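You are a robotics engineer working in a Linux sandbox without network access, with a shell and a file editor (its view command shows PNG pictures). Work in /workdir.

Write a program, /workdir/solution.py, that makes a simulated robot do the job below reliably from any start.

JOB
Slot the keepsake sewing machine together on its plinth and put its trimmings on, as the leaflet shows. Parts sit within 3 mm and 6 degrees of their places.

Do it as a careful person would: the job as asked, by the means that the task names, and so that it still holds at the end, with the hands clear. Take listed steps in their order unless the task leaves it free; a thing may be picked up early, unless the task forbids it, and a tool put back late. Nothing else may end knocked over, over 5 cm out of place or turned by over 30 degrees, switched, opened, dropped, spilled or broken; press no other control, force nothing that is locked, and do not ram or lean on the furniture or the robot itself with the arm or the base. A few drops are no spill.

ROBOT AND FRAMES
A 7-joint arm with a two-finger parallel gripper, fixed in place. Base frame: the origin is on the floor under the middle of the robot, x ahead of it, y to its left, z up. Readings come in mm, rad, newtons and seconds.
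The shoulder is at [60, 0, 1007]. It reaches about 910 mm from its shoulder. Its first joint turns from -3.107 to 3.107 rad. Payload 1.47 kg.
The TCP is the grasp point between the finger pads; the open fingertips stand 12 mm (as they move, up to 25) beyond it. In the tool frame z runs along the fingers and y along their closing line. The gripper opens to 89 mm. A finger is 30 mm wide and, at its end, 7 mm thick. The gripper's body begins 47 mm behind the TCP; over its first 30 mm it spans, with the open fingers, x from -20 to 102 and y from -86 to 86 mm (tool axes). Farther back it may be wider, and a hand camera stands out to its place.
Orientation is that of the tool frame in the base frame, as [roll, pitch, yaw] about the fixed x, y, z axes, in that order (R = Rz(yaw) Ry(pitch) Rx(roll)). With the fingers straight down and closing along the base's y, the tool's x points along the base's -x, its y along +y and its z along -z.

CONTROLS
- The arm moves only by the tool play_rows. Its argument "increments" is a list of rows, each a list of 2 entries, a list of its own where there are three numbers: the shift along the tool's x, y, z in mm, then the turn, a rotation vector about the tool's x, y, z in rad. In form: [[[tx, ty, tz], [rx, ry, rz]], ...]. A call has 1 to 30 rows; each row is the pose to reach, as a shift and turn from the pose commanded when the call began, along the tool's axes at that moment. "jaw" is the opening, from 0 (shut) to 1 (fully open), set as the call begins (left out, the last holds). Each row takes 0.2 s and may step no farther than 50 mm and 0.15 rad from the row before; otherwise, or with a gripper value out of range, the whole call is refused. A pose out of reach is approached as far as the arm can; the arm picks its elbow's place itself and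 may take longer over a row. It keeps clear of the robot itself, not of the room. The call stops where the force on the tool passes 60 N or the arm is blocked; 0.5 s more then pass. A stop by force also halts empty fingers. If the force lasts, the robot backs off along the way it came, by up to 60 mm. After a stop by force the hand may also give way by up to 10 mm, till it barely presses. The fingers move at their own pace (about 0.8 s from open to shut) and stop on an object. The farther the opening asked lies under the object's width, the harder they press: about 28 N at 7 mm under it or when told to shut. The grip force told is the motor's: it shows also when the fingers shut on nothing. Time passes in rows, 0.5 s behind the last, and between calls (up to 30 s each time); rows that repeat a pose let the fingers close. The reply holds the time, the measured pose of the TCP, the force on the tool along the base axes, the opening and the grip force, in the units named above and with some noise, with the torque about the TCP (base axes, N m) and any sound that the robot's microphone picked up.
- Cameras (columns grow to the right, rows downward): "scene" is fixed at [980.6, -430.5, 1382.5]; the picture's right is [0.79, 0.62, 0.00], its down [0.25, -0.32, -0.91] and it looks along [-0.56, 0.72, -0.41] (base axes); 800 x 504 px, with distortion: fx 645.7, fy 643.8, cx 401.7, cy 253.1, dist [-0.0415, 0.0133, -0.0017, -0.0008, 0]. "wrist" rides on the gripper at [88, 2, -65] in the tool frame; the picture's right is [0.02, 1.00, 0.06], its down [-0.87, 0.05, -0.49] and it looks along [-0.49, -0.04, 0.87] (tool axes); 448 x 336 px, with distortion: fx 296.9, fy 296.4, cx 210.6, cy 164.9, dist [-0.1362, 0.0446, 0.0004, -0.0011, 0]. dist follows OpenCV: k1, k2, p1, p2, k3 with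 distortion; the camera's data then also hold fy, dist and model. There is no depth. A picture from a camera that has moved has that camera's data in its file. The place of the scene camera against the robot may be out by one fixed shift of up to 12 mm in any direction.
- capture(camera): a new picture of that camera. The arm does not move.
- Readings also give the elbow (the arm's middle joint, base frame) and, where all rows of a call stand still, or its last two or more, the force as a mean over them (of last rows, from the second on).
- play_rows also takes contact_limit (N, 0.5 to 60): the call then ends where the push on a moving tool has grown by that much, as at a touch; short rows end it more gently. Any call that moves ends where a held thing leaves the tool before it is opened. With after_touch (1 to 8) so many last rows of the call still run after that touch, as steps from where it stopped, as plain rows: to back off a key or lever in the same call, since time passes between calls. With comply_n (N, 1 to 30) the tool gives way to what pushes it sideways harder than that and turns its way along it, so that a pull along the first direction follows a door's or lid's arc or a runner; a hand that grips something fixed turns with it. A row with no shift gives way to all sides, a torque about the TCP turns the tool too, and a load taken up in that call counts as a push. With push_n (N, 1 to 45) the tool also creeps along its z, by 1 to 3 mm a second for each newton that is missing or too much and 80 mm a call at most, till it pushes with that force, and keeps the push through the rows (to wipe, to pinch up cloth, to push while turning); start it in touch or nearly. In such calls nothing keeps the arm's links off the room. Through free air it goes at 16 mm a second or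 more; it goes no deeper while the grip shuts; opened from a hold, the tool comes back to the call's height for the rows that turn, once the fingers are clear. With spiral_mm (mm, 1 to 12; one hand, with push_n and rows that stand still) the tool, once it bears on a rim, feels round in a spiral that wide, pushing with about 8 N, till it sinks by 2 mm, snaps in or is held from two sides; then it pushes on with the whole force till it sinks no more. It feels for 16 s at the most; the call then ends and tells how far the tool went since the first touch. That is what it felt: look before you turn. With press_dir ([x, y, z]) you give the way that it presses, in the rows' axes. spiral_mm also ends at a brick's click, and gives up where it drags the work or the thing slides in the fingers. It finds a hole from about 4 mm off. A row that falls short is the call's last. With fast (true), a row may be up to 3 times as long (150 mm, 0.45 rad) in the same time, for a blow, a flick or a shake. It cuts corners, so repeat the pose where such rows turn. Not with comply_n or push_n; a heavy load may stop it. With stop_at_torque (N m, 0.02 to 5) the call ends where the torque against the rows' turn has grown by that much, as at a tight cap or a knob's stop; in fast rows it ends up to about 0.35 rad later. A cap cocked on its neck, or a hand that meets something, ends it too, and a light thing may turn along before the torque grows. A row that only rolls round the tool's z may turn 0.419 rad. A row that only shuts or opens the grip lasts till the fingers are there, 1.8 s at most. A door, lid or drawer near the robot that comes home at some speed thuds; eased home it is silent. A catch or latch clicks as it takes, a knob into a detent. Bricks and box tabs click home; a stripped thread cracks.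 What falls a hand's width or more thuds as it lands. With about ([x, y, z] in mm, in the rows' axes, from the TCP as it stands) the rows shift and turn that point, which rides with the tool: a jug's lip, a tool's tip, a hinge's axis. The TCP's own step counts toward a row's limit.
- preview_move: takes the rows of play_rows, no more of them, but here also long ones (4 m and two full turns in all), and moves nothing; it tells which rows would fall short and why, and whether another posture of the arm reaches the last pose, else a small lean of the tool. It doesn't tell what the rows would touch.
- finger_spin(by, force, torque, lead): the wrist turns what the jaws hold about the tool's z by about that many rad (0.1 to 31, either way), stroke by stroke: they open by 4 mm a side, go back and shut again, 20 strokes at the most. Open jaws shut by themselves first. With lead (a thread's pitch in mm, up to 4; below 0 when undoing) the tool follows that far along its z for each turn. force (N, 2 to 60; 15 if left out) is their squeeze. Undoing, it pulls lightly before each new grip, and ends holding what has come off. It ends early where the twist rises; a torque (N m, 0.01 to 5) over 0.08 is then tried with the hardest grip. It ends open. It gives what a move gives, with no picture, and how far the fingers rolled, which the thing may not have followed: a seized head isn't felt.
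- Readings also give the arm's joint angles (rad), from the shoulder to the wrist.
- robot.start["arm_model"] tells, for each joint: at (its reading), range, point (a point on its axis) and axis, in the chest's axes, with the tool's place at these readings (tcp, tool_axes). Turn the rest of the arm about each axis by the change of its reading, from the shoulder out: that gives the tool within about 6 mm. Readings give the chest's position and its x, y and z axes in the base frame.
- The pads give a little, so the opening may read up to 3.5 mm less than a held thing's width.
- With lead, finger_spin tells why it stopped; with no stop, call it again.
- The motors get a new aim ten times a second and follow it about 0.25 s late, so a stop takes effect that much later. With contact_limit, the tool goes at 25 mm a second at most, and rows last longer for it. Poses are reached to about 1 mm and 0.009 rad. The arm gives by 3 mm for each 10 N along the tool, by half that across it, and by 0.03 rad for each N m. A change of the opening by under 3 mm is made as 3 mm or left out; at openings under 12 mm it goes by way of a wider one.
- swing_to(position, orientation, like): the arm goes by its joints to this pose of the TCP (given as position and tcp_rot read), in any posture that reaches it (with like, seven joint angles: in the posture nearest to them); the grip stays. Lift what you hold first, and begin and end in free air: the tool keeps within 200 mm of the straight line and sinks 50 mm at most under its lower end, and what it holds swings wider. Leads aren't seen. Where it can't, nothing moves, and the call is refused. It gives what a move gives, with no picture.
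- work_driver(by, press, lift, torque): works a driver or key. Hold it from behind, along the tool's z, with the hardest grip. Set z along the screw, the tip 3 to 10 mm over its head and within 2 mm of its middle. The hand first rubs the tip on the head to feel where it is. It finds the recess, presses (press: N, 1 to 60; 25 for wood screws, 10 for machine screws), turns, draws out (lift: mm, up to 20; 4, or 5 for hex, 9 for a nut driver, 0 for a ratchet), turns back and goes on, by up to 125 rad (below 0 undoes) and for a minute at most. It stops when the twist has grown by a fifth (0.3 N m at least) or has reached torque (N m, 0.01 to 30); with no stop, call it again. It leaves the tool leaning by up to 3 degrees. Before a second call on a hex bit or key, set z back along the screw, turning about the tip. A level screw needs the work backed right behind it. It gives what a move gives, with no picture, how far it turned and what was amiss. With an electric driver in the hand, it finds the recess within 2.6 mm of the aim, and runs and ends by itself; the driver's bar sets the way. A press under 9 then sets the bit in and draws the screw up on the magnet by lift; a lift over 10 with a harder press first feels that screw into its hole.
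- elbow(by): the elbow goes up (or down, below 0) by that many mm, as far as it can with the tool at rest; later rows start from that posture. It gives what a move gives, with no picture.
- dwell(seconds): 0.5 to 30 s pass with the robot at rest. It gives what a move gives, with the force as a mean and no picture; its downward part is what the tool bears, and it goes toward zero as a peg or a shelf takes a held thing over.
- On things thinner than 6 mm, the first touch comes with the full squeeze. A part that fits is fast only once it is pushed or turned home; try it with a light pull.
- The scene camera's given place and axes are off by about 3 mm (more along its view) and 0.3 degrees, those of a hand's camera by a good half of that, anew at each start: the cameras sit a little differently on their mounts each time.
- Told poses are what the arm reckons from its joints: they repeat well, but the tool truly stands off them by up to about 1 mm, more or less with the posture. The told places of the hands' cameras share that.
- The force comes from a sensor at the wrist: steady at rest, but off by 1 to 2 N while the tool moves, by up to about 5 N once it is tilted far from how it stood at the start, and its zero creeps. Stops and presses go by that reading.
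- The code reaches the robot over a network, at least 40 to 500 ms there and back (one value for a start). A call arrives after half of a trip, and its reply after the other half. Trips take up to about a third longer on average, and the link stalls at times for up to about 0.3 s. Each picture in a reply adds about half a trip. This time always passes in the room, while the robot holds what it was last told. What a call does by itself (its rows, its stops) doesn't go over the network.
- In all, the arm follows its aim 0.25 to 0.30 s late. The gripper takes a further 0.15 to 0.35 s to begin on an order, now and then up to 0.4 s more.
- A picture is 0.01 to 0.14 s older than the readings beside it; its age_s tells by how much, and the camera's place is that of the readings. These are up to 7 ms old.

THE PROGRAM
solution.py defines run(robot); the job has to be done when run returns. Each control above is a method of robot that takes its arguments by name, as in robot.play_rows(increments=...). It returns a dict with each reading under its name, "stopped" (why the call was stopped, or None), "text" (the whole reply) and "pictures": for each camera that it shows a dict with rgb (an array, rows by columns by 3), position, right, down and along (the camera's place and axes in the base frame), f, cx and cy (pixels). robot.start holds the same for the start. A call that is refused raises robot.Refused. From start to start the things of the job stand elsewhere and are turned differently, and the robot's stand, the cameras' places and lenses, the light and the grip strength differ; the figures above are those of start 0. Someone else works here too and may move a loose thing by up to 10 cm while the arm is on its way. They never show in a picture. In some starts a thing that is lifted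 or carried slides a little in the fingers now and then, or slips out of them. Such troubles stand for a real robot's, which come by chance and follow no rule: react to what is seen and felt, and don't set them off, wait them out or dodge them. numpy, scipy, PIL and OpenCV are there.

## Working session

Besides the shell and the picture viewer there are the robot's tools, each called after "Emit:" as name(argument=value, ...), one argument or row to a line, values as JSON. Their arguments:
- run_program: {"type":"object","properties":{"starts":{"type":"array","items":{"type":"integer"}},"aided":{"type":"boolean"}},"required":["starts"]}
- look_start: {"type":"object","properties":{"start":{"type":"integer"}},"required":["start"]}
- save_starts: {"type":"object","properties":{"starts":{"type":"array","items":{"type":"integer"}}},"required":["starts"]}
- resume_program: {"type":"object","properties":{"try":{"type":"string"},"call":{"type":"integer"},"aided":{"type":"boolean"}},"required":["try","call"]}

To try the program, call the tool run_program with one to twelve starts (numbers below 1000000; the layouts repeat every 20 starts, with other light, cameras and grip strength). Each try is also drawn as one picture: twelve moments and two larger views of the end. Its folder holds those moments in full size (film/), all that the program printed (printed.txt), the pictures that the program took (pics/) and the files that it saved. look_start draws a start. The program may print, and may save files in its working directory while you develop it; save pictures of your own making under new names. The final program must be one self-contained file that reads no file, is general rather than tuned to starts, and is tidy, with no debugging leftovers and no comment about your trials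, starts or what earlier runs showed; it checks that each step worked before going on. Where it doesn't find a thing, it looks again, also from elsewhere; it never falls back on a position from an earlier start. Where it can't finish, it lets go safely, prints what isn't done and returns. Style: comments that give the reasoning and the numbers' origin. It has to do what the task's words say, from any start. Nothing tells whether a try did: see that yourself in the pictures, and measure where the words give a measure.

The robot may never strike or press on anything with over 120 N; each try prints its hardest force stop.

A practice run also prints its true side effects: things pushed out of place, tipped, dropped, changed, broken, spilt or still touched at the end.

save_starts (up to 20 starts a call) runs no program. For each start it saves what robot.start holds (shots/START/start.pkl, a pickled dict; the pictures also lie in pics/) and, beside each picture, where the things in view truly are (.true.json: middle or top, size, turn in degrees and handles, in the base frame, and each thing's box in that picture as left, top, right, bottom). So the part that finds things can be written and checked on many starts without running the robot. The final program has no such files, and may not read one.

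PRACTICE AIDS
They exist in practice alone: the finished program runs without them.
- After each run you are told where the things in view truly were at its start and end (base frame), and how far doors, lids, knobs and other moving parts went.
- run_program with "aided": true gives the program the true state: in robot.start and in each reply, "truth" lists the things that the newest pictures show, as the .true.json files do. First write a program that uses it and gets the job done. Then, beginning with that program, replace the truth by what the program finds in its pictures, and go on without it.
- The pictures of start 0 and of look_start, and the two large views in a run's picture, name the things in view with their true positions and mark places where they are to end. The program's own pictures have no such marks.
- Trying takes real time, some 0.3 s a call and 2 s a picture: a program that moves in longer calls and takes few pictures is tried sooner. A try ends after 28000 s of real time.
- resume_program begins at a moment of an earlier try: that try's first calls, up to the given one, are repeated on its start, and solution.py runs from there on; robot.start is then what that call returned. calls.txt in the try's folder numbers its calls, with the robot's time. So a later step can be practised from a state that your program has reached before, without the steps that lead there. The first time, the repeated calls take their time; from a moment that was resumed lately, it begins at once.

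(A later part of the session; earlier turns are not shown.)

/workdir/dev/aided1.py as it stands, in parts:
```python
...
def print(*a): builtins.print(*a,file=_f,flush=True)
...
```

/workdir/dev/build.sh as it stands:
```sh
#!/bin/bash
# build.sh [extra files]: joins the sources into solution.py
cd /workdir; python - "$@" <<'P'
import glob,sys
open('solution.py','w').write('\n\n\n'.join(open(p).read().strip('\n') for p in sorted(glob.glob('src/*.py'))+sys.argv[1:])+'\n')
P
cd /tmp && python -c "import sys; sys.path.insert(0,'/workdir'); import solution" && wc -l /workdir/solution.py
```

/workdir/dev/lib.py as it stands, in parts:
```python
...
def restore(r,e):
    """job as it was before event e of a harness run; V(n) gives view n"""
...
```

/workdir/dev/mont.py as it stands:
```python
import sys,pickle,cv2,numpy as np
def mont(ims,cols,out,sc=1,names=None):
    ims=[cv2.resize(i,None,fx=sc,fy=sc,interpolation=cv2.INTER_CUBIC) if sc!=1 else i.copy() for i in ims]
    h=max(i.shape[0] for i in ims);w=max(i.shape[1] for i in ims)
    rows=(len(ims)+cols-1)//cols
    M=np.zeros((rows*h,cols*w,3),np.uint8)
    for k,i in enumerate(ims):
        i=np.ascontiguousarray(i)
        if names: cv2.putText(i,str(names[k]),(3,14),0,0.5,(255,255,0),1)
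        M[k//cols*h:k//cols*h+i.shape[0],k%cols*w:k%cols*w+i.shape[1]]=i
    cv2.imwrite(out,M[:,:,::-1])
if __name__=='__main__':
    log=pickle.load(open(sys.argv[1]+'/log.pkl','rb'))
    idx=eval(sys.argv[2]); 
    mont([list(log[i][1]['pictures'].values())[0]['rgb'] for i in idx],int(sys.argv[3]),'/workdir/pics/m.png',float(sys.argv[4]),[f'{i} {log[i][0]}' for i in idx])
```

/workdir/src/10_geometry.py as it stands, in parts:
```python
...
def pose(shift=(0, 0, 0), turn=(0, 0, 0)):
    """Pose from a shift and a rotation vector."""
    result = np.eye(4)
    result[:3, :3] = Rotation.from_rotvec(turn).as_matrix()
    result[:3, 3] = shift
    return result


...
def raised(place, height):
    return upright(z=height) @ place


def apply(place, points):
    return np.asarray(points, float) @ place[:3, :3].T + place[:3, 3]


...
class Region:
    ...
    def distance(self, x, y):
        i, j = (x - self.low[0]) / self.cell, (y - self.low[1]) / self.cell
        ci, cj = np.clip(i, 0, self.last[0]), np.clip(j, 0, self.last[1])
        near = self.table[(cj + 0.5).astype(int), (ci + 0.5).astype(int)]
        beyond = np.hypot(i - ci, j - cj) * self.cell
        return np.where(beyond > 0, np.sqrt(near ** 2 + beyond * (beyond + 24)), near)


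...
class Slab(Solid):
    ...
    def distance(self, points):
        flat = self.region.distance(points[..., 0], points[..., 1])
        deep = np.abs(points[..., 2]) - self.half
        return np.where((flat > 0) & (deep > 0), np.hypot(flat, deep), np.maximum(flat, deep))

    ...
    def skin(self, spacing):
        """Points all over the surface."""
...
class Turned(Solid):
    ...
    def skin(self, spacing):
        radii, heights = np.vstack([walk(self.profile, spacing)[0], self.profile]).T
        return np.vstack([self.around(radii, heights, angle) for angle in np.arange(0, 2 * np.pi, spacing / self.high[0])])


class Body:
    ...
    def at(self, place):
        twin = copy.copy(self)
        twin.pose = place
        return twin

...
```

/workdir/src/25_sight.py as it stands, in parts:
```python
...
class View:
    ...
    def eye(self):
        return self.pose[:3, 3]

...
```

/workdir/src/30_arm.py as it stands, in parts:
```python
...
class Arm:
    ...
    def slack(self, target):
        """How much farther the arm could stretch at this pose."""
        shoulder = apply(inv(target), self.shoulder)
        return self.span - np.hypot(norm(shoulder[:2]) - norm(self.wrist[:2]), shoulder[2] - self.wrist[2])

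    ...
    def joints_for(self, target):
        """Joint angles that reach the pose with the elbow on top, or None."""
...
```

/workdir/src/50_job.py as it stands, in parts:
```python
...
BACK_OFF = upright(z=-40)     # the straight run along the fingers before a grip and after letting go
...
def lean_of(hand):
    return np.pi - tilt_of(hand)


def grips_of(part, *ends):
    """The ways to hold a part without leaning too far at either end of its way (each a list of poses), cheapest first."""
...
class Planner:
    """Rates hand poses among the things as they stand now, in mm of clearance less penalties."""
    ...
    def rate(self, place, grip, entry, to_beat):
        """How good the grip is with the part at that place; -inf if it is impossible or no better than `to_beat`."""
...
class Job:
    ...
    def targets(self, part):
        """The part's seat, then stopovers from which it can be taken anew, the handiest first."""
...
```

```bash
cd /workdir/dev && cat > t136.py <<'E'
from lib import *
job,b,V,ev,log=restore('032_start136',10); part=b.parts[1]; P=Planner(b,part); T=job.targets(part)[0]
goal=T.base.pose@T.poses[0]; alone=part.at(np.eye(4)); n=0
for g in grips_of(part,[part.pose],[goal]):
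    if g.cost>4.3: break
    sp=alone.distance(apply(g.pose,b.arm.skin(g.opening))).min()
    if sp<1.5: continue
    h=P.rate(part.pose,g,12,-np.inf); t=P.rate(goal,g,11,-np.inf) if h>-9 else -9
    if min(h,t,sp)-g.cost>-2.0:
        H=part.pose@g.pose; H2=raised(H@BACK_OFF,30); G=goal@g.pose
        print('cost %.1f w%.0f lean %.2f sp %.1f here %.1f there %.1f slack %.0f %.0f'%(g.cost,g.width,lean_of(H),sp,h,t,b.arm.slack(H),b.arm.slack(H2)),b.arm.joints_for(H)[4:],b.arm.joints_for(G)[4:])
E
python3 t136.py
```

```text
cost 0.0 w4 lean 0.00 sp 5.3 here 2.6 there 0.5 slack 24 10 [0.   1.24 1.69] [0.   1.07 1.53]
cost 0.0 w4 lean 0.00 sp 5.3 here 2.6 there 0.5 slack 24 10 [ 0.    1.24 -1.45] [ 0.    1.07 -1.61]
cost 0.3 w4 lean 0.16 sp 5.3 here 4.0 there 0.5 slack 28 15 [0.17 1.21 1.58] [0.18 1.09 1.4 ]
cost 0.3 w4 lean 0.16 sp 5.3 here 4.0 there 0.5 slack 28 15 [ 0.17  1.2  -1.56] [ 0.18  1.09 -1.75]
cost 0.5 w4 lean 0.00 sp 4.8 here 2.6 there 1.0 slack 24 10 [0.   1.24 1.69] [0.   1.07 1.53]
cost 0.5 w4 lean 0.00 sp 4.8 here 2.6 there 1.0 slack 24 10 [ 0.    1.24 -1.45] [ 0.    1.07 -1.61]
cost 0.6 w4 lean 0.00 sp 5.3 here 2.4 there 0.5 slack 23 10 [0.   1.24 1.69] [0.   1.07 1.53]
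cost 0.6 w4 lean 0.00 sp 5.3 here 2.2 there 0.5 slack 22 9 [0.   1.24 1.7 ] [0.   1.07 1.55]
cost 0.6 w4 lean 0.00 sp 5.3 here 2.8 there 0.5 slack 24 11 [0.   1.23 1.68] [0.   1.07 1.52]
cost 0.6 w4 lean 0.00 sp 5.3 here 2.4 there 0.5 slack 23 10 [ 0.    1.24 -1.45] [ 0.    1.07 -1.61]
cost 0.6 w4 lean 0.00 sp 5.3 here 2.8 there 0.5 slack 24 11 [ 0.    1.23 -1.46] [ 0.    1.07 -1.62]
cost 0.6 w4 lean 0.00 sp 5.3 here 2.2 there 0.5 slack 22 9 [ 0.    1.24 -1.44] [ 0.    1.07 -1.6 ]
cost 0.6 w4 lean 0.31 sp 5.3 here 4.0 there 0.5 slack 30 19 [0.34 1.21 1.46] [0.34 1.15 1.27]
cost 0.6 w4 lean 0.31 sp 5.3 here 4.0 there 0.5 slack 30 19 [ 0.34  1.21 -1.68] [ 0.34  1.15 -1.87]
cost 0.7 w4 lean 0.00 sp 5.3 here 1.4 there 0.5 slack 20 6 [0.   1.26 1.72] [0.   1.07 1.57]
cost 0.7 w4 lean 0.00 sp 5.3 here 1.4 there 0.5 slack 20 6 [ 0.    1.26 -1.42] [ 0.    1.07 -1.58]
cost 0.8 w4 lean 0.16 sp 4.8 here 4.0 there 1.0 slack 28 15 [0.17 1.21 1.58] [0.18 1.09 1.4 ]
cost 0.8 w4 lean 0.16 sp 4.8 here 4.0 there 1.0 slack 28 15 [ 0.17  1.2  -1.56] [ 0.18  1.09 -1.75]
cost 0.9 w4 lean 0.16 sp 5.3 here 0.9 there 0.5 slack 19 5 [-0.16  1.29  1.78] [-0.18  1.07  1.66]
cost 0.9 w4 lean 0.16 sp 5.3 here 0.9 there 0.5 slack 19 5 [-0.16  1.29 -1.36] [-0.18  1.07 -1.48]
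cost 0.9 w4 lean 0.16 sp 5.3 here 3.9 there 0.5 slack 27 15 [0.17 1.21 1.58] [0.18 1.1  1.4 ]
cost 0.9 w4 lean 0.16 sp 5.3 here 3.8 there 0.5 slack 27 14 [0.17 1.21 1.59] [0.18 1.1  1.41]
cost 0.9 w4 lean 0.16 sp 5.3 here 4.0 there 0.5 slack 28 16 [0.17 1.2  1.56] [0.18 1.1  1.38]
cost 0.9 w4 lean 0.16 sp 5.3 here 3.9 there 0.5 slack 27 15 [ 0.17  1.21 -1.56] [ 0.18  1.1  -1.75]
cost 0.9 w4 lean 0.16 sp 5.3 here 4.0 there 0.5 slack 28 16 [ 0.17  1.2  -1.58] [ 0.18  1.1  -1.76]
cost 0.9 w4 lean 0.16 sp 5.3 here 3.8 there 0.5 slack 27 14 [ 0.17  1.21 -1.55] [ 0.18  1.09 -1.73]
cost 0.9 w4 lean 0.47 sp 5.3 here 4.0 there 0.5 slack 31 20 [0.5  1.24 1.35] [0.49 1.23 1.17]
cost 0.9 w4 lean 0.47 sp 5.3 here 4.0 there 0.5 slack 31 20 [ 0.5   1.24 -1.79] [ 0.49  1.23 -1.97]
cost 1.0 w4 lean 0.16 sp 5.3 here 3.4 there 0.5 slack 26 13 [0.17 1.22 1.61] [0.18 1.09 1.43]
cost 1.0 w4 lean 0.16 sp 5.3 here 3.4 there 0.5 slack 26 13 [ 0.17  1.22 -1.53] [ 0.18  1.09 -1.71]
cost 1.1 w4 lean 0.00 sp 4.8 here 2.4 there 1.0 slack 23 10 [0.   1.24 1.69] [0.   1.07 1.53]
cost 1.1 w4 lean 0.00 sp 4.8 here 2.2 there 1.0 slack 22 9 [0.   1.24 1.7 ] [0.   1.07 1.55]
cost 1.1 w4 lean 0.00 sp 4.8 here 2.8 there 1.0 slack 24 11 [0.   1.23 1.68] [0.   1.07 1.52]
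cost 1.1 w4 lean 0.00 sp 4.8 here 2.4 there 1.0 slack 23 10 [ 0.    1.24 -1.45] [ 0.    1.07 -1.61]
cost 1.1 w4 lean 0.00 sp 4.8 here 2.8 there 1.0 slack 24 11 [ 0.    1.23 -1.46] [ 0.    1.07 -1.62]
cost 1.1 w4 lean 0.00 sp 4.8 here 2.2 there 1.0 slack 22 9 [ 0.    1.24 -1.44] [ 0.    1.07 -1.6 ]
cost 1.1 w4 lean 0.31 sp 4.8 here 4.0 there 1.0 slack 30 19 [0.34 1.21 1.46] [0.34 1.15 1.27]
cost 1.1 w4 lean 0.31 sp 4.8 here 4.0 there 1.0 slack 30 19 [ 0.34  1.21 -1.68] [ 0.34  1.15 -1.87]
cost 1.2 w4 lean 0.00 sp 4.8 here 1.4 there 1.0 slack 20 6 [0.   1.26 1.72] [0.   1.07 1.57]
cost 1.2 w4 lean 0.00 sp 4.8 here 1.4 there 1.0 slack 20 6 [ 0.    1.26 -1.42] [ 0.    1.07 -1.58]
cost 1.2 w4 lean 0.31 sp 5.3 here 4.0 there 0.5 slack 30 18 [0.34 1.21 1.46] [0.34 1.16 1.27]
cost 1.2 w4 lean 0.31 sp 5.3 here 4.0 there 0.5 slack 30 18 [0.34 1.21 1.48] [0.34 1.15 1.28]
cost 1.2 w4 lean 0.31 sp 5.3 here 4.0 there 0.5 slack 30 19 [0.34 1.21 1.45] [0.34 1.16 1.26]
cost 1.2 w4 lean 0.31 sp 5.3 here 4.0 there 0.5 slack 30 18 [ 0.34  1.21 -1.68] [ 0.34  1.16 -1.87]
cost 1.2 w4 lean 0.31 sp 5.3 here 4.0 there 0.5 slack 30 19 [ 0.34  1.21 -1.69] [ 0.34  1.16 -1.88]
cost 1.2 w4 lean 0.31 sp 5.3 here 4.0 there 0.5 slack 30 18 [ 0.34  1.21 -1.67] [ 0.34  1.15 -1.86]
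cost 1.3 w4 lean 0.63 sp 5.3 here 4.0 there 0.5 slack 29 19 [0.66 1.29 1.26] [0.63 1.33 1.09]
cost 1.3 w4 lean 0.63 sp 5.3 here 4.0 there 0.5 slack 29 19 [ 0.66  1.29 -1.89] [ 0.63  1.33 -2.06]
cost 1.3 w4 lean 0.00 sp 5.3 here 1.2 there 0.5 slack 20 6 [0.   1.27 1.72] [0.   1.08 1.57]
cost 1.3 w4 lean 0.00 sp 5.3 here 1.0 there 0.5 slack 19 5 [0.   1.27 1.73] [0.   1.08 1.58]
cost 1.3 w4 lean 0.00 sp 5.3 here 1.7 there 0.5 slack 21 7 [0.   1.26 1.71] [0.   1.08 1.55]
cost 1.3 w4 lean 0.00 sp 5.3 here 1.2 there 0.5 slack 20 6 [ 0.    1.27 -1.42] [ 0.    1.08 -1.58]
cost 1.3 w4 lean 0.00 sp 5.3 here 1.7 there 0.5 slack 21 7 [ 0.    1.26 -1.43] [ 0.    1.08 -1.59]
cost 1.3 w4 lean 0.00 sp 5.3 here 1.0 there 0.5 slack 19 5 [ 0.    1.27 -1.41] [ 0.    1.08 -1.56]
cost 1.3 w4 lean 0.31 sp 5.3 here 4.0 there 0.5 slack 29 18 [0.34 1.2  1.5 ] [0.35 1.14 1.3 ]
cost 1.3 w4 lean 0.31 sp 5.3 here 4.0 there 0.5 slack 29 18 [ 0.34  1.2  -1.65] [ 0.35  1.14 -1.84]
cost 1.4 w4 lean 0.16 sp 4.8 here 0.9 there 1.0 slack 19 5 [-0.16  1.29  1.78] [-0.18  1.07  1.66]
cost 1.4 w4 lean 0.16 sp 4.8 here 0.9 there 1.0 slack 19 5 [-0.16  1.29 -1.36] [-0.18  1.07 -1.48]
cost 1.4 w4 lean 0.16 sp 4.8 here 3.9 there 1.0 slack 27 15 [0.17 1.21 1.58] [0.18 1.1  1.4 ]
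cost 1.4 w4 lean 0.16 sp 4.8 here 3.8 there 1.0 slack 27 14 [0.17 1.21 1.59] [0.18 1.1  1.41]
cost 1.4 w4 lean 0.16 sp 4.8 here 4.0 there 1.0 slack 28 16 [0.17 1.2  1.56] [0.18 1.1  1.38]
cost 1.4 w4 lean 0.16 sp 4.8 here 3.9 there 1.0 slack 27 15 [ 0.17  1.21 -1.56] [ 0.18  1.1  -1.75]
cost 1.4 w4 lean 0.16 sp 4.8 here 4.0 there 1.0 slack 28 16 [ 0.17  1.2  -1.58] [ 0.18  1.1  -1.76]
cost 1.4 w4 lean 0.16 sp 4.8 here 3.8 there 1.0 slack 27 14 [ 0.17  1.21 -1.55] [ 0.18  1.09 -1.73]
cost 1.4 w4 lean 0.47 sp 4.8 here 4.0 there 1.0 slack 31 20 [0.5  1.24 1.35] [0.49 1.23 1.17]
cost 1.4 w4 lean 0.47 sp 4.8 here 4.0 there 1.0 slack 31 20 [ 0.5   1.24 -1.79] [ 0.49  1.23 -1.97]
cost 1.5 w4 lean 0.16 sp 4.8 here 3.4 there 1.0 slack 26 13 [0.17 1.22 1.61] [0.18 1.09 1.43]
cost 1.5 w4 lean 0.16 sp 4.8 here 3.4 there 1.0 slack 26 13 [ 0.17  1.22 -1.53] [ 0.18  1.09 -1.71]
cost 1.5 w4 lean 0.47 sp 5.3 here 4.0 there 0.5 slack 30 19 [0.5  1.24 1.35] [0.49 1.24 1.17]
cost 1.5 w4 lean 0.47 sp 5.3 here 4.0 there 0.5 slack 31 20 [0.5  1.24 1.37] [0.49 1.23 1.18]
cost 1.5 w4 lean 0.47 sp 5.3 here 4.0 there 0.5 slack 30 20 [0.5  1.24 1.34] [0.49 1.24 1.16]
cost 1.5 w4 lean 0.47 sp 5.3 here 4.0 there 0.5 slack 30 19 [ 0.5   1.24 -1.79] [ 0.49  1.24 -1.97]
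cost 1.5 w4 lean 0.47 sp 5.3 here 4.0 there 0.5 slack 30 20 [ 0.5   1.24 -1.8 ] [ 0.49  1.24 -1.98]
cost 1.5 w4 lean 0.47 sp 5.3 here 4.0 there 0.5 slack 31 20 [ 0.5   1.24 -1.78] [ 0.49  1.23 -1.96]
cost 1.6 w4 lean 0.16 sp 5.3 here 3.2 there 0.5 slack 25 12 [0.17 1.22 1.61] [0.18 1.1  1.43]
cost 1.6 w4 lean 0.16 sp 5.3 here 3.0 there 0.5 slack 25 12 [0.17 1.22 1.63] [0.18 1.09 1.44]
cost 1.6 w4 lean 0.16 sp 5.3 here 3.6 there 0.5 slack 26 14 [0.17 1.21 1.6 ] [0.18 1.09 1.42]
cost 1.6 w4 lean 0.16 sp 5.3 here 3.2 there 0.5 slack 25 12 [ 0.17  1.22 -1.53] [ 0.18  1.1  -1.71]
cost 1.6 w4 lean 0.16 sp 5.3 here 3.6 there 0.5 slack 26 14 [ 0.17  1.21 -1.54] [ 0.18  1.09 -1.73]
cost 1.6 w4 lean 0.16 sp 5.3 here 3.0 there 0.5 slack 25 12 [ 0.17  1.22 -1.52] [ 0.18  1.09 -1.7 ]
cost 1.6 w4 lean 0.47 sp 5.3 here 4.0 there 0.5 slack 31 21 [0.5  1.22 1.38] [0.5  1.21 1.19]
cost 1.6 w4 lean 0.47 sp 5.3 here 4.0 there 0.5 slack 31 21 [ 0.5   1.22 -1.76] [ 0.5   1.21 -1.95]
cost 1.7 w4 lean 0.31 sp 4.8 here 4.0 there 1.0 slack 30 18 [0.34 1.21 1.46] [0.34 1.16 1.27]
cost 1.7 w4 lean 0.31 sp 4.8 here 4.0 there 1.0 slack 30 18 [0.34 1.21 1.48] [0.34 1.15 1.28]
cost 1.7 w4 lean 0.31 sp 4.8 here 4.0 there 1.0 slack 30 19 [0.34 1.21 1.45] [0.34 1.16 1.26]
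cost 1.7 w4 lean 0.31 sp 4.8 here 4.0 there 1.0 slack 30 18 [ 0.34  1.21 -1.68] [ 0.34  1.16 -1.87]
cost 1.7 w4 lean 0.31 sp 4.8 here 4.0 there 1.0 slack 30 19 [ 0.34  1.21 -1.69] [ 0.34  1.16 -1.88]
cost 1.7 w4 lean 0.31 sp 4.8 here 4.0 there 1.0 slack 30 18 [ 0.34  1.21 -1.67] [ 0.34  1.15 -1.86]
cost 1.8 w4 lean 0.63 sp 4.8 here 4.0 there 1.0 slack 29 19 [0.66 1.29 1.26] [0.63 1.33 1.09]
cost 1.8 w4 lean 0.63 sp 4.8 here 4.0 there 1.0 slack 29 19 [ 0.66  1.29 -1.89] [ 0.63  1.33 -2.06]
cost 1.8 w4 lean 0.00 sp 4.8 here 1.2 there 1.0 slack 20 6 [0.   1.27 1.72] [0.   1.08 1.57]
cost 1.8 w4 lean 0.00 sp 4.8 here 1.0 there 1.0 slack 19 5 [0.   1.27 1.73] [0.   1.08 1.58]
cost 1.8 w4 lean 0.00 sp 4.8 here 1.7 there 1.0 slack 21 7 [0.   1.26 1.71] [0.   1.08 1.55]
cost 1.8 w4 lean 0.00 sp 4.8 here 1.2 there 1.0 slack 20 6 [ 0.    1.27 -1.42] [ 0.    1.08 -1.58]
cost 1.8 w4 lean 0.00 sp 4.8 here 1.7 there 1.0 slack 21 7 [ 0.    1.26 -1.43] [ 0.    1.08 -1.59]
cost 1.8 w4 lean 0.00 sp 4.8 here 1.0 there 1.0 slack 19 5 [ 0.    1.27 -1.41] [ 0.    1.08 -1.56]
cost 1.8 w4 lean 0.31 sp 4.8 here 4.0 there 1.0 slack 29 18 [0.34 1.2  1.5 ] [0.35 1.14 1.3 ]
cost 1.8 w4 lean 0.31 sp 4.8 here 4.0 there 1.0 slack 29 18 [ 0.34  1.2  -1.65] [ 0.35  1.14 -1.84]
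cost 1.9 w4 lean 0.63 sp 5.3 here 4.0 there 0.5 slack 29 19 [0.65 1.3  1.26] [0.62 1.34 1.09]
cost 1.9 w4 lean 0.63 sp 5.3 here 4.0 there 0.5 slack 30 19 [0.66 1.29 1.27] [0.63 1.33 1.1 ]
cost 1.9 w4 lean 0.63 sp 5.3 here 4.0 there 0.5 slack 29 19 [ 0.65  1.3  -1.88] [ 0.62  1.34 -2.05]
cost 1.9 w4 lean 0.63 sp 5.3 here 4.0 there 0.5 slack 30 19 [ 0.66  1.29 -1.87] [ 0.63  1.33 -2.04]
cost 1.9 w4 lean 0.31 sp 5.3 here 4.0 there 0.5 slack 29 17 [0.34 1.21 1.5 ] [0.34 1.14 1.3 ]
cost 1.9 w4 lean 0.31 sp 5.3 here 4.0 there 0.5 slack 29 17 [0.34 1.21 1.51] [0.35 1.14 1.32]
cost 1.9 w4 lean 0.31 sp 5.3 here 4.0 there 0.5 slack 30 18 [0.34 1.2  1.48] [0.34 1.14 1.29]
cost 1.9 w4 lean 0.31 sp 5.3 here 4.0 there 0.5 slack 29 17 [ 0.34  1.21 -1.65] [ 0.34  1.14 -1.84]
cost 1.9 w4 lean 0.31 sp 5.3 here 4.0 there 0.5 slack 30 18 [ 0.34  1.2  -1.66] [ 0.34  1.14 -1.85]
cost 1.9 w4 lean 0.31 sp 5.3 here 4.0 there 0.5 slack 29 17 [ 0.34  1.21 -1.63] [ 0.35  1.14 -1.83]
cost 2.0 w4 lean 0.63 sp 5.3 here 4.0 there 0.5 slack 31 22 [0.66 1.27 1.28] [0.64 1.3  1.1 ]
cost 2.0 w4 lean 0.63 sp 5.3 here 4.0 there 0.5 slack 31 22 [ 0.66  1.27 -1.86] [ 0.64  1.3  -2.04]
cost 2.0 w4 lean 0.47 sp 4.8 here 4.0 there 1.0 slack 30 19 [0.5  1.24 1.35] [0.49 1.24 1.17]
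cost 2.0 w4 lean 0.47 sp 4.8 here 4.0 there 1.0 slack 31 20 [0.5  1.24 1.37] [0.49 1.23 1.18]
cost 2.0 w4 lean 0.47 sp 4.8 here 4.0 there 1.0 slack 30 20 [0.5  1.24 1.34] [0.49 1.24 1.16]
cost 2.0 w4 lean 0.47 sp 4.8 here 4.0 there 1.0 slack 30 19 [ 0.5   1.24 -1.79] [ 0.49  1.24 -1.97]
cost 2.0 w4 lean 0.47 sp 4.8 here 4.0 there 1.0 slack 30 20 [ 0.5   1.24 -1.8 ] [ 0.49  1.24 -1.98]
cost 2.0 w4 lean 0.47 sp 4.8 here 4.0 there 1.0 slack 31 20 [ 0.5   1.24 -1.78] [ 0.49  1.23 -1.96]
cost 2.1 w4 lean 0.00 sp 5.3 here 3.4 there 0.5 slack 26 13 [0.   1.22 1.65] [0.   1.07 1.49]
cost 2.1 w4 lean 0.00 sp 5.3 here 3.4 there 0.5 slack 26 13 [ 0.    1.22 -1.49] [ 0.    1.07 -1.65]
cost 2.1 w4 lean 0.16 sp 4.8 here 3.2 there 1.0 slack 25 12 [0.17 1.22 1.61] [0.18 1.1  1.43]
cost 2.1 w4 lean 0.16 sp 4.8 here 3.0 there 1.0 slack 25 12 [0.17 1.22 1.63] [0.18 1.09 1.44]
cost 2.1 w4 lean 0.16 sp 4.8 here 3.6 there 1.0 slack 26 14 [0.17 1.21 1.6 ] [0.18 1.09 1.42]
cost 2.1 w4 lean 0.16 sp 4.8 here 3.2 there 1.0 slack 25 12 [ 0.17  1.22 -1.53] [ 0.18  1.1  -1.71]
cost 2.1 w4 lean 0.16 sp 4.8 here 3.6 there 1.0 slack 26 14 [ 0.17  1.21 -1.54] [ 0.18  1.09 -1.73]
cost 2.1 w4 lean 0.16 sp 4.8 here 3.0 there 1.0 slack 25 12 [ 0.17  1.22 -1.52] [ 0.18  1.09 -1.7 ]
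cost 2.1 w4 lean 0.47 sp 4.8 here 4.0 there 1.0 slack 31 21 [0.5  1.22 1.38] [0.5  1.21 1.19]
cost 2.1 w4 lean 0.47 sp 4.8 here 4.0 there 1.0 slack 31 21 [ 0.5   1.22 -1.76] [ 0.5   1.21 -1.95]
cost 2.2 w4 lean 0.79 sp 5.3 here 4.0 there 0.5 slack 26 16 [0.8  1.37 1.18] [0.75 1.44 1.03]
cost 2.2 w4 lean 0.79 sp 5.3 here 4.0 there 0.5 slack 27 17 [0.8  1.37 1.19] [0.75 1.44 1.04]
cost 2.2 w4 lean 0.79 sp 5.3 here 4.0 there 0.5 slack 26 16 [ 0.8   1.37 -1.96] [ 0.75  1.44 -2.11]
cost 2.2 w4 lean 0.79 sp 5.3 here 4.0 there 0.5 slack 27 17 [ 0.8   1.37 -1.95] [ 0.75  1.44 -2.11]
cost 2.2 w4 lean 0.47 sp 5.3 here 4.0 there 0.5 slack 31 20 [0.5  1.23 1.38] [0.5  1.22 1.19]
cost 2.2 w4 lean 0.47 sp 5.3 here 4.0 there 0.5 slack 31 20 [0.5  1.23 1.4 ] [0.5  1.21 1.2 ]
cost 2.2 w4 lean 0.47 sp 5.3 here 4.0 there 0.5 slack 31 21 [0.5  1.23 1.37] [0.5  1.21 1.18]
cost 2.2 w4 lean 0.47 sp 5.3 here 4.0 there 0.5 slack 31 20 [ 0.5   1.23 -1.76] [ 0.5   1.22 -1.95]
cost 2.2 w4 lean 0.47 sp 5.3 here 4.0 there 0.5 slack 31 21 [ 0.5   1.23 -1.77] [ 0.5   1.21 -1.96]
cost 2.2 w4 lean 0.47 sp 5.3 here 4.0 there 0.5 slack 31 20 [ 0.5   1.23 -1.75] [ 0.5   1.21 -1.94]
cost 2.4 w4 lean 0.63 sp 4.8 here 4.0 there 1.0 slack 29 19 [0.65 1.3  1.26] [0.62 1.34 1.09]
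cost 2.4 w4 lean 0.63 sp 4.8 here 4.0 there 1.0 slack 30 19 [0.66 1.29 1.27] [0.63 1.33 1.1 ]
cost 2.4 w4 lean 0.63 sp 4.8 here 4.0 there 1.0 slack 29 19 [ 0.65  1.3  -1.88] [ 0.62  1.34 -2.05]
cost 2.4 w4 lean 0.63 sp 4.8 here 4.0 there 1.0 slack 30 19 [ 0.66  1.29 -1.87] [ 0.63  1.33 -2.04]
cost 2.4 w4 lean 0.16 sp 5.3 here 1.9 there 0.5 slack 22 8 [-0.16  1.27  1.76] [-0.18  1.06  1.63]
cost 2.4 w4 lean 0.16 sp 5.3 here 1.9 there 0.5 slack 22 8 [-0.16  1.27 -1.38] [-0.18  1.06 -1.51]
cost 2.4 w4 lean 0.16 sp 5.3 here 4.0 there 0.5 slack 29 16 [0.17 1.21 1.54] [0.17 1.11 1.36]
cost 2.4 w4 lean 0.16 sp 5.3 here 4.0 there 0.5 slack 29 16 [ 0.17  1.21 -1.6 ] [ 0.17  1.11 -1.78]
cost 2.4 w4 lean 0.31 sp 4.8 here 4.0 there 1.0 slack 29 17 [0.34 1.21 1.5 ] [0.34 1.14 1.3 ]
cost 2.4 w4 lean 0.31 sp 4.8 here 4.0 there 1.0 slack 29 17 [0.34 1.21 1.51] [0.35 1.14 1.32]
cost 2.4 w4 lean 0.31 sp 4.8 here 4.0 there 1.0 slack 30 18 [0.34 1.2  1.48] [0.34 1.14 1.29]
cost 2.4 w4 lean 0.31 sp 4.8 here 4.0 there 1.0 slack 29 17 [ 0.34  1.21 -1.65] [ 0.34  1.14 -1.84]
cost 2.4 w4 lean 0.31 sp 4.8 here 4.0 there 1.0 slack 30 18 [ 0.34  1.2  -1.66] [ 0.34  1.14 -1.85]
cost 2.4 w4 lean 0.31 sp 4.8 here 4.0 there 1.0 slack 29 17 [ 0.34  1.21 -1.63] [ 0.35  1.14 -1.83]
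cost 2.5 w4 lean 0.63 sp 4.8 here 4.0 there 1.0 slack 31 22 [0.66 1.27 1.28] [0.64 1.3  1.1 ]
cost 2.5 w4 lean 0.63 sp 4.8 here 4.0 there 1.0 slack 31 22 [ 0.66  1.27 -1.86] [ 0.64  1.3  -2.04]
cost 2.5 w4 lean 0.94 sp 5.3 here 3.5 there 0.5 slack 22 13 [0.93 1.46 1.13] [0.87 1.55 1.  ]
cost 2.5 w4 lean 0.94 sp 5.3 here 3.5 there 0.5 slack 22 13 [ 0.93  1.46 -2.01] [ 0.87  1.55 -2.14]
cost 2.5 w4 lean 0.00 sp 5.3 here 2.0 there 0.5 slack 22 8 [0.   1.25 1.71] [0.   1.07 1.55]
cost 2.5 w4 lean 0.00 sp 5.3 here 2.7 there 0.5 slack 24 11 [0.   1.24 1.67] [0.   1.08 1.52]
cost 2.5 w4 lean 0.00 sp 5.3 here 2.7 there 0.5 slack 24 11 [ 0.    1.24 -1.47] [ 0.    1.08 -1.63]
cost 2.5 w4 lean 0.00 sp 5.3 here 2.0 there 0.5 slack 22 8 [ 0.    1.25 -1.44] [ 0.    1.07 -1.59]
cost 2.6 w4 lean 0.00 sp 4.8 here 3.4 there 1.0 slack 26 13 [0.   1.22 1.65] [0.   1.07 1.49]
cost 2.6 w4 lean 0.00 sp 4.8 here 3.4 there 1.0 slack 26 13 [ 0.    1.22 -1.49] [ 0.    1.07 -1.65]
cost 2.7 w4 lean 0.79 sp 4.8 here 4.0 there 0.7 slack 26 16 [0.8  1.37 1.18] [0.75 1.44 1.03]
cost 2.7 w4 lean 0.79 sp 4.8 here 4.0 there 1.0 slack 27 17 [0.8  1.37 1.19] [0.75 1.44 1.04]
cost 2.7 w4 lean 0.79 sp 4.8 here 4.0 there 0.7 slack 26 16 [ 0.8   1.37 -1.96] [ 0.75  1.44 -2.11]
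cost 2.7 w4 lean 0.79 sp 4.8 here 4.0 there 1.0 slack 27 17 [ 0.8   1.37 -1.95] [ 0.75  1.44 -2.11]
cost 2.7 w4 lean 0.47 sp 4.8 here 4.0 there 1.0 slack 31 20 [0.5  1.23 1.38] [0.5  1.22 1.19]
cost 2.7 w4 lean 0.47 sp 4.8 here 4.0 there 1.0 slack 31 20 [0.5  1.23 1.4 ] [0.5  1.21 1.2 ]
cost 2.7 w4 lean 0.47 sp 4.8 here 4.0 there 1.0 slack 31 21 [0.5  1.23 1.37] [0.5  1.21 1.18]
cost 2.7 w4 lean 0.47 sp 4.8 here 4.0 there 1.0 slack 31 20 [ 0.5   1.23 -1.76] [ 0.5   1.22 -1.95]
cost 2.7 w4 lean 0.47 sp 4.8 here 4.0 there 1.0 slack 31 21 [ 0.5   1.23 -1.77] [ 0.5   1.21 -1.96]
cost 2.7 w4 lean 0.47 sp 4.8 here 4.0 there 1.0 slack 31 20 [ 0.5   1.23 -1.75] [ 0.5   1.21 -1.94]
cost 2.9 w4 lean 0.16 sp 4.8 here 1.9 there 1.0 slack 22 8 [-0.16  1.27  1.76] [-0.18  1.06  1.63]
cost 2.9 w4 lean 0.16 sp 4.8 here 1.9 there 1.0 slack 22 8 [-0.16  1.27 -1.38] [-0.18  1.06 -1.51]
cost 2.9 w4 lean 0.16 sp 4.8 here 4.0 there 1.0 slack 29 16 [0.17 1.21 1.54] [0.17 1.11 1.36]
cost 2.9 w4 lean 0.16 sp 4.8 here 4.0 there 1.0 slack 29 16 [ 0.17  1.21 -1.6 ] [ 0.17  1.11 -1.78]
cost 2.9 w32 lean 0.47 sp 1.7 here 3.9 there 3.7 slack 151 167 [-0.17  0.23  0.24] [ 0.21  0.14 -0.26]
cost 2.9 w32 lean 0.47 sp 1.7 here 3.4 there 3.4 slack 151 167 [-0.17  0.23 -2.9 ] [0.21 0.14 2.88]
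cost 3.0 w4 lean 0.94 sp 4.8 here 3.5 there 1.0 slack 22 13 [0.93 1.46 1.13] [0.87 1.55 1.  ]
cost 3.0 w4 lean 0.94 sp 4.8 here 3.5 there 1.0 slack 22 13 [ 0.93  1.46 -2.01] [ 0.87  1.55 -2.14]
cost 3.0 w4 lean 0.00 sp 4.8 here 2.0 there 1.0 slack 22 8 [0.   1.25 1.71] [0.   1.07 1.55]
cost 3.0 w4 lean 0.00 sp 4.8 here 2.7 there 1.0 slack 24 11 [0.   1.24 1.67] [0.   1.08 1.52]
cost 3.0 w4 lean 0.00 sp 4.8 here 2.7 there 1.0 slack 24 11 [ 0.    1.24 -1.47] [ 0.    1.08 -1.63]
cost 3.0 w4 lean 0.00 sp 4.8 here 2.0 there 1.0 slack 22 8 [ 0.    1.25 -1.44] [ 0.    1.07 -1.59]
cost 3.6 w32 lean 0.79 sp 5.1 here 3.0 there 3.0 slack 195 230 [ 0.37 -0.34 -0.23] [-0.24 -0.43  0.12]
cost 3.6 w32 lean 1.10 sp 2.4 here 3.0 there 3.0 slack 197 246 [ 0.18 -0.83 -0.05] [-0.15 -0.93  0.03]
cost 3.9 w32 lean 0.94 sp 5.1 here 3.0 there 3.0 slack 202 246 [ 0.22 -0.61 -0.09] [-0.17 -0.7   0.05]
cost 4.1 w32 lean 0.79 sp 3.2 here 3.0 there 3.0 slack 195 230 [ 0.37 -0.34 -0.23] [-0.24 -0.43  0.12]
cost 4.2 w32 lean 1.10 sp 2.4 here 3.0 there 3.0 slack 200 249 [ 0.18 -0.83 -0.05] [-0.15 -0.94  0.03]
```

```bash
cd /workdir && dev/build.sh dev/harness.py; df -h /workdir | tail -1
```

```text
2005 /workdir/solution.py
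/dev/vda        252G   15G   67G  19% /
```

Emit:
run_program(
  starts=[142,123,124,127,129,130,131,166],
  aided=true,
)

```text
start 142: the program ran to its end; ended at 783 s after 373 calls; force stops 0; side effects: none; picture: runs/033_start142/film.png
truly, at the start (base frame, mm): slotted plinth middle [411.0, 382.0, 747.0], turned -35.0 degrees; machine side middle [263.0, 517.0, 785.0], turned -55.0 degrees; machine side middle [224.0, 489.0, 785.0], turned -55.0 degrees; pink head plate middle [155.0, 501.0, 757.0], turned 125.0 degrees; hand wheel middle [202.0, 433.0, 760.0], turned 125.0 degrees; heart sign middle [137.0, 437.0, 758.0], turned 125.0 degrees; spool deck middle [556.0, 314.0, 744.0], turned 16.0 degrees; yellow miniature spool middle [274.0, 291.0, 744.0], turned -101.0 degrees; purple miniature spool middle [562.0, 163.0, 744.0], turned -83.0 degrees; pink pincushion middle [458.0, 210.0, 746.0], turned -158.0 degrees; silver thimble middle [434.0, 460.0, 743.0], turned 60.0 degrees; grey rest middle [535.0, 241.0, 740.0], turned -88.0 degrees; keepsake leaflet middle [500.0, 563.0, 881.0], turned -33.0 degrees
truly, at the end (base frame, mm): slotted plinth middle [409.0, 378.0, 747.0], turned -36.0 degrees; machine side middle [416.0, 376.0, 785.0], turned -36.0 degrees; machine side middle [430.0, 394.0, 785.0], turned -36.0 degrees; pink head plate middle [382.0, 415.0, 824.0], turned -126.0 degrees; hand wheel middle [469.0, 351.0, 817.0], turned 54.0 degrees; heart sign middle [390.0, 352.0, 758.0], turned 144.0 degrees; spool deck middle [434.0, 377.0, 837.0], turned -36.0 degrees; yellow miniature spool middle [423.0, 386.0, 841.0], turned -159.0 degrees; purple miniature spool middle [446.0, 368.0, 841.0],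 turned -104.0 degrees; pink pincushion middle [348.0, 391.0, 761.0], turned -3.0 degrees; silver thimble middle [440.0, 322.0, 759.0], turned -176.0 degrees; grey rest middle [535.0, 241.0, 740.0], turned -88.0 degrees; keepsake leaflet middle [500.0, 563.0, 881.0], turned -33.0 degrees

start 123: the program ran to its end; ended at 606 s after 340 calls; force stops 0; side effects: none; picture: runs/033_start123/film.png
truly, at the start (base frame, mm): slotted plinth middle [417.0, 404.0, 745.0], turned -48.0 degrees; machine side middle [268.0, 558.0, 782.0], turned -49.0 degrees; machine side middle [233.0, 528.0, 782.0], turned -49.0 degrees; pink head plate middle [165.0, 532.0, 755.0], turned 131.0 degrees; hand wheel middle [217.0, 471.0, 758.0], turned 131.0 degrees; heart sign middle [154.0, 469.0, 755.0], turned 131.0 degrees; spool deck middle [594.0, 320.0, 742.0], turned -14.0 degrees; yellow miniature spool middle [273.0, 374.0, 742.0], turned -171.0 degrees; purple miniature spool middle [516.0, 230.0, 742.0], turned -110.0 degrees; pink pincushion middle [537.0, 347.0, 744.0], turned 125.0 degrees; silver thimble middle [425.0, 514.0, 741.0], turned 48.0 degrees; small cream petal ring middle [65.0, 551.0, 739.0], turned 37.0 degrees; grey parts stand middle [209.0, 516.0, 739.0], turned -49.0 degrees; large red petal ring middle [-7.0, 596.0, 741.0], turned -9.0 degrees; leaf spray middle [142.0, 656.0, 738.0], turned -32.0 degrees; small purple petal ring middle [46.0, 687.0, 740.0], turned 14.0 degrees
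truly, at the end (base frame, mm): slotted plinth middle [416.0, 405.0, 745.0], turned -47.0 degrees; machine side middle [421.0, 402.0, 782.0], turned -47.0 degrees; machine side middle [438.0, 417.0, 782.0], turned -47.0 degrees; pink head plate middle [396.0, 445.0, 820.0], turned -137.0 degrees; hand wheel middle [467.0, 368.0, 813.0], turned 43.0 degrees; heart sign middle [392.0, 383.0, 755.0], turned 133.0 degrees; spool deck middle [439.0, 399.0, 833.0], turned -47.0 degrees; yellow miniature spool middle [430.0, 410.0, 836.0], turned -122.0 degrees; purple miniature spool middle [448.0, 389.0, 836.0], turned -91.0 degrees; pink pincushion middle [358.0, 428.0, 759.0], turned 45.0 degrees; silver thimble middle [434.0, 347.0, 756.0], turned 137.0 degrees; small cream petal ring middle [65.0, 551.0, 739.0], turned 37.0 degrees; grey parts stand middle [209.0, 516.0, 739.0], turned -50.0 degrees; large red petal ring middle [-7.0, 596.0, 741.0], turned -9.0 degrees; leaf spray middle [142.0, 656.0, 738.0], turned -32.0 degrees; small purple petal ring middle [46.0, 687.0, 740.0], turned 14.0 degrees

start 124: the program ran to its end; ended at 1364 s after 634 calls; force stops 0; side effects: keep thimble on the floor; keep head was dropped, not set down; picture: runs/033_start124/film.png
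truly, at the start (base frame, mm): slotted plinth middle [397.0, 411.0, 745.0], turned 135.0 degrees; machine side middle [177.0, 572.0, 783.0], turned -7.0 degrees; machine side middle [171.0, 525.0, 783.0], turned -7.0 degrees; pink head plate middle [118.0, 482.0, 755.0], turned 173.0 degrees; hand wheel middle [198.0, 472.0, 758.0], turned 173.0 degrees; heart sign middle [153.0, 428.0, 756.0], turned 173.0 degrees; spool deck middle [393.0, 199.0, 742.0], turned -39.0 degrees; yellow miniature spool middle [416.0, 290.0, 742.0], turned -35.0 degrees; purple miniature spool middle [248.0, 282.0, 742.0], turned -45.0 degrees; pink pincushion middle [292.0, 339.0, 744.0], turned -157.0 degrees; silver thimble middle [326.0, 284.0, 742.0], turned 57.0 degrees; grey parts stand middle [161.0, 500.0, 739.0], turned -7.0 degrees; keepsake leaflet middle [483.0, 555.0, 865.0], turned -34.0 degrees; grey rest middle [581.0, 338.0, 738.0], turned 12.0 degrees; small cream petal ring middle [-15.0, 545.0, 740.0], turned 35.0 degrees
truly, at the end (base frame, mm): slotted plinth middle [397.0, 410.0, 745.0], turned 135.0 degrees; machine side middle [391.0, 414.0, 783.0], turned 135.0 degrees; machine side middle [376.0, 398.0, 783.0], turned 135.0 degrees; pink head plate middle [407.0, 435.0, 749.0], turned 82.0 degrees; hand wheel middle [418.0, 371.0, 820.0], turned -135.0 degrees; heart sign middle [153.0, 428.0, 756.0], turned 173.0 degrees; spool deck middle [393.0, 199.0, 742.0], turned -39.0 degrees; yellow miniature spool middle [416.0, 290.0, 742.0], turned -35.0 degrees; purple miniature spool middle [248.0, 282.0, 742.0], turned -45.0 degrees; pink pincushion middle [292.0, 339.0, 744.0], turned -157.0 degrees; grey parts stand middle [161.0, 500.0, 739.0],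 turned -7.0 degrees; keepsake leaflet middle [483.0, 555.0, 865.0], turned -34.0 degrees; grey rest middle [581.0, 338.0, 738.0], turned 12.0 degrees; small cream petal ring middle [-15.0, 545.0, 740.0], turned 35.0 degrees
Looking again: the head plate does not sit right.
Looking again: the head plate is nowhere to be seen.
Looking again: the hand was held up.
Looking again: the hand was held up.
Looking again: the head plate has slipped out.
Stopped: the head plate could not be put in its place.  Not done: head plate, hand wheel, spool deck, yellow spool, purple spool, thimble, pincushion, heart sign.

start 127: the program ran to its end; ended at 740 s after 345 calls; force stops 0; side effects: none; picture: runs/033_start127/film.png
truly, at the start (base frame, mm): slotted plinth middle [544.0, 398.0, 754.0], turned -52.0 degrees; machine side middle [382.0, 543.0, 792.0], turned -53.0 degrees; machine side middle [344.0, 515.0, 792.0], turned -53.0 degrees; pink head plate middle [274.0, 524.0, 764.0], turned 127.0 degrees; hand wheel middle [323.0, 457.0, 767.0], turned 127.0 degrees; heart sign middle [258.0, 459.0, 765.0], turned 127.0 degrees; spool deck middle [716.0, 220.0, 751.0], turned 24.0 degrees; yellow miniature spool middle [614.0, 261.0, 751.0], turned -129.0 degrees; purple miniature spool middle [421.0, 319.0, 751.0], turned 119.0 degrees; pink pincushion middle [680.0, 321.0, 753.0], turned 138.0 degrees; silver thimble middle [338.0, 376.0, 750.0], turned 114.0 degrees; grey parts stand middle [318.0, 504.0, 748.0], turned -53.0 degrees; small cream petal ring middle [172.0, 578.0, 748.0], turned 24.0 degrees; large red petal ring middle [112.0, 639.0, 749.0], turned -22.0 degrees; leaf spray middle [271.0, 664.0, 747.0], turned -45.0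 degrees; small purple petal ring middle [183.0, 716.0, 748.0], turned 1.0 degrees
truly, at the end (base frame, mm): slotted plinth middle [543.0, 396.0, 754.0], turned -51.0 degrees; machine side middle [548.0, 392.0, 792.0], turned -51.0 degrees; machine side middle [566.0, 407.0, 792.0], turned -51.0 degrees; pink head plate middle [526.0, 439.0, 831.0], turned -141.0 degrees; hand wheel middle [593.0, 355.0, 825.0], turned 39.0 degrees; heart sign middle [517.0, 376.0, 765.0], turned -51.0 degrees; spool deck middle [566.0, 388.0, 845.0], turned -51.0 degrees; yellow miniature spool middle [557.0, 400.0, 848.0], turned -78.0 degrees; purple miniature spool middle [575.0, 378.0, 848.0], turned 144.0 degrees; pink pincushion middle [486.0, 424.0, 768.0], turned 90.0 degrees; silver thimble middle [558.0, 334.0, 766.0], turned -126.0 degrees; grey parts stand middle [318.0, 504.0, 748.0], turned -53.0 degrees; small cream petal ring middle [172.0, 578.0, 748.0], turned 24.0 degrees; large red petal ring middle [112.0, 639.0, 749.0], turned -22.0 degrees; leaf spray middle [271.0, 664.0, 747.0], turned -45.0 degrees; small purple petal ring middle [183.0, 716.0, 748.0], turned 1.0 degrees

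start 129: the program ran to its end; ended at 630 s after 377 calls; force stops 0; side effects: none; picture: runs/033_start129/film.png
truly, at the start (base frame, mm): slotted plinth middle [168.0, 496.0, 746.0], turned -124.0 degrees; machine side middle [22.0, 591.0, 785.0], turned -19.0 degrees; machine side middle [7.0, 545.0, 785.0], turned -19.0 degrees; pink head plate middle [-57.0, 513.0, 757.0], turned 161.0 degrees; hand wheel middle [22.0, 486.0, 760.0], turned 161.0 degrees; heart sign middle [-33.0, 451.0, 757.0], turned 161.0 degrees; spool deck middle [381.0, 310.0, 743.0], turned 26.0 degrees; yellow miniature spool middle [354.0, 378.0, 743.0], turned -135.0 degrees; purple miniature spool middle [107.0, 346.0, 743.0], turned -9.0 degrees; pink pincushion middle [269.0, 453.0, 745.0], turned -131.0 degrees; silver thimble middle [279.0, 351.0, 743.0], turned 173.0 degrees; grey parts stand middle [-9.0, 522.0, 740.0], turned -19.0 degrees; small cream petal ring middle [-166.0, 567.0, 741.0], turned 38.0 degrees; keepsake leaflet middle [311.0, 619.0, 878.0], turned -30.0 degrees; leaf spray middle [-92.0, 675.0, 738.0], turned -31.0 degrees; large red petal ring middle [-239.0, 610.0, 741.0], turned -8.0 degrees
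truly, at the end (base frame, mm): slotted plinth middle [169.0, 497.0, 746.0], turned -124.0 degrees; machine side middle [167.0, 491.0, 785.0], turned -124.0 degrees; machine side middle [186.0, 478.0, 785.0], turned -124.0 degrees; pink head plate middle [205.0, 526.0, 824.0], turned 146.0 degrees; hand wheel middle [144.0, 436.0, 817.0], turned 146.0 degrees; heart sign middle [142.0, 516.0, 757.0], turned -124.0 degrees; spool deck middle [168.0, 472.0, 838.0], turned 56.0 degrees; yellow miniature spool middle [176.0, 484.0, 842.0], turned -177.0 degrees; purple miniature spool middle [160.0, 460.0, 842.0], turned -77.0 degrees; pink pincushion middle [179.0, 560.0, 761.0], turned -71.0 degrees; silver thimble middle [114.0, 465.0, 758.0], turned 101.0 degrees; grey parts stand middle [-9.0, 522.0, 740.0], turned -19.0 degrees; small cream petal ring middle [-166.0, 567.0, 741.0], turned 38.0 degrees; keepsake leaflet middle [311.0, 619.0, 878.0], turned -30.0 degrees; leaf spray middle [-92.0, 675.0, 738.0], turned -31.0 degrees; large red petal ring middle [-239.0, 610.0, 741.0], turned -8.0 degrees
Looking again: the fingers missed the pincushion.

start 130: the program ran to its end; ended at 602 s after 357 calls; force stops 0; side effects: none; picture: runs/033_start130/film.png
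truly, at the start (base frame, mm): slotted plinth middle [500.0, 293.0, 755.0], turned -28.0 degrees; machine side middle [404.0, 534.0, 794.0], turned -54.0 degrees; machine side middle [365.0, 505.0, 794.0], turned -54.0 degrees; pink head plate middle [294.0, 514.0, 765.0], turned 126.0 degrees; hand wheel middle [344.0, 447.0, 768.0], turned 126.0 degrees; heart sign middle [278.0, 450.0, 766.0], turned 126.0 degrees; spool deck middle [348.0, 308.0, 752.0], turned -13.0 degrees; yellow miniature spool middle [735.0, 231.0, 752.0], turned 77.0 degrees; purple miniature spool middle [400.0, 209.0, 752.0], turned -101.0 degrees; pink pincushion middle [557.0, 362.0, 754.0], turned 144.0 degrees; silver thimble middle [510.0, 187.0, 751.0], turned 124.0 degrees; grey rest middle [596.0, 161.0, 747.0], turned -4.0 degrees
truly, at the end (base frame, mm): slotted plinth middle [500.0, 293.0, 755.0], turned -28.0 degrees; machine side middle [507.0, 292.0, 794.0], turned -28.0 degrees; machine side middle [518.0, 312.0, 794.0], turned -28.0 degrees; pink head plate middle [467.0, 326.0, 833.0], turned 62.0 degrees; hand wheel middle [563.0, 274.0, 827.0], turned 62.0 degrees; heart sign middle [484.0, 264.0, 766.0], turned 152.0 degrees; spool deck middle [525.0, 295.0, 847.0], turned -28.0 degrees; yellow miniature spool middle [512.0, 302.0, 851.0], turned 29.0 degrees; purple miniature spool middle [537.0, 288.0, 851.0], turned -121.0 degrees; pink pincushion middle [435.0, 297.0, 770.0], turned -106.0 degrees; silver thimble middle [538.0, 241.0, 767.0], turned -158.0 degrees; grey rest middle [596.0, 161.0, 747.0], turned -4.0 degrees

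start 131: the program ran to its end; ended at 709 s after 358 calls; force stops 0; side effects: none; picture: runs/033_start131/film.png
truly, at the start (base frame, mm): slotted plinth middle [434.0, 332.0, 758.0], turned 130.0 degrees; machine side middle [307.0, 517.0, 797.0], turned -39.0 degrees; machine side middle [277.0, 480.0, 797.0], turned -39.0 degrees; pink head plate middle [271.0, 419.0, 769.0], turned -39.0 degrees; hand wheel middle [207.0, 471.0, 772.0], turned -39.0 degrees; heart sign middle [208.0, 405.0, 769.0], turned 141.0 degrees; spool deck middle [478.0, 164.0, 755.0], turned 77.0 degrees; yellow miniature spool middle [303.0, 264.0, 755.0], turned -22.0 degrees; purple miniature spool middle [396.0, 147.0, 755.0], turned 52.0 degrees; pink pincushion middle [631.0, 208.0, 757.0], turned 33.0 degrees; silver thimble middle [380.0, 230.0, 755.0], turned 54.0 degrees; grey rest middle [564.0, 185.0, 753.0], turned -65.0 degrees; keepsake leaflet middle [518.0, 474.0, 892.0], turned -47.0 degrees
truly, at the end (base frame, mm): slotted plinth middle [434.0, 330.0, 758.0], turned 130.0 degrees; machine side middle [428.0, 334.0, 797.0], turned 130.0 degrees; machine side middle [411.0, 319.0, 797.0], turned 130.0 degrees; pink head plate middle [452.0, 288.0, 836.0], turned -140.0 degrees; hand wheel middle [383.0, 371.0, 829.0], turned 40.0 degrees; heart sign middle [459.0, 351.0, 769.0], turned -50.0 degrees; spool deck middle [410.0, 337.0, 849.0], turned 130.0 degrees; yellow miniature spool middle [420.0, 327.0, 853.0], turned -35.0 degrees; purple miniature spool middle [401.0, 349.0, 853.0], turned 34.0 degrees; pink pincushion middle [491.0, 303.0, 773.0], turned 34.0 degrees; silver thimble middle [418.0, 391.0, 770.0], turned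 -49.0 degrees; grey rest middle [564.0, 185.0, 753.0], turned -65.0 degrees; keepsake leaflet middle [518.0, 474.0, 892.0], turned -47.0 degrees

start 166: the program ran to its end; ended at 524 s after 338 calls; force stops 0; side effects: none; picture: runs/033_start166/film.png
truly, at the start (base frame, mm): slotted plinth middle [487.0, 507.0, 761.0], turned -53.0 degrees; machine side middle [375.0, 675.0, 800.0], turned -31.0 degrees; machine side middle [350.0, 633.0, 800.0], turned -31.0 degrees; pink head plate middle [281.0, 615.0, 771.0], turned 149.0 degrees; hand wheel middle [353.0, 572.0, 774.0], turned 149.0 degrees; heart sign middle [291.0, 548.0, 772.0], turned 149.0 degrees; spool deck middle [431.0, 340.0, 758.0], turned 34.0 degrees; yellow miniature spool middle [538.0, 408.0, 758.0], turned 25.0 degrees; purple miniature spool middle [524.0, 304.0, 758.0], turned -47.0 degrees; pink pincushion middle [384.0, 396.0, 760.0], turned -38.0 degrees; silver thimble middle [596.0, 254.0, 757.0], turned -94.0 degrees; grey parts stand middle [330.0, 613.0, 755.0], turned -31.0 degrees; small cream petal ring middle [162.0, 687.0, 755.0], turned 20.0 degrees; large red petal ring middle [106.0, 751.0, 756.0], turned -26.0 degrees; leaf spray middle [266.0, 766.0, 753.0], turned -49.0 degrees
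truly, at the end (base frame, mm): slotted plinth middle [488.0, 506.0, 761.0], turned -52.0 degrees; machine side middle [494.0, 502.0, 800.0], turned -52.0 degrees; machine side middle [512.0, 517.0, 800.0], turned -52.0 degrees; pink head plate middle [471.0, 549.0, 839.0], turned -142.0 degrees; hand wheel middle [539.0, 464.0, 832.0], turned -142.0 degrees; heart sign middle [462.0, 486.0, 772.0], turned 128.0 degrees; spool deck middle [512.0, 498.0, 853.0], turned -52.0 degrees; yellow miniature spool middle [503.0, 510.0, 857.0], turned 23.0 degrees; purple miniature spool middle [521.0, 487.0, 857.0], turned -46.0 degrees; pink pincushion middle [430.0, 535.0, 775.0], turned -75.0 degrees; silver thimble middle [503.0, 444.0, 773.0], turned -156.0 degrees; grey parts stand middle [330.0, 613.0, 755.0], turned -31.0 degrees; small cream petal ring middle [162.0, 687.0, 755.0], turned 20.0 degrees; large red petal ring middle [106.0, 751.0, 756.0], turned -26.0 degrees; leaf spray middle [266.0, 766.0, 753.0], turned -49.0 degrees
```

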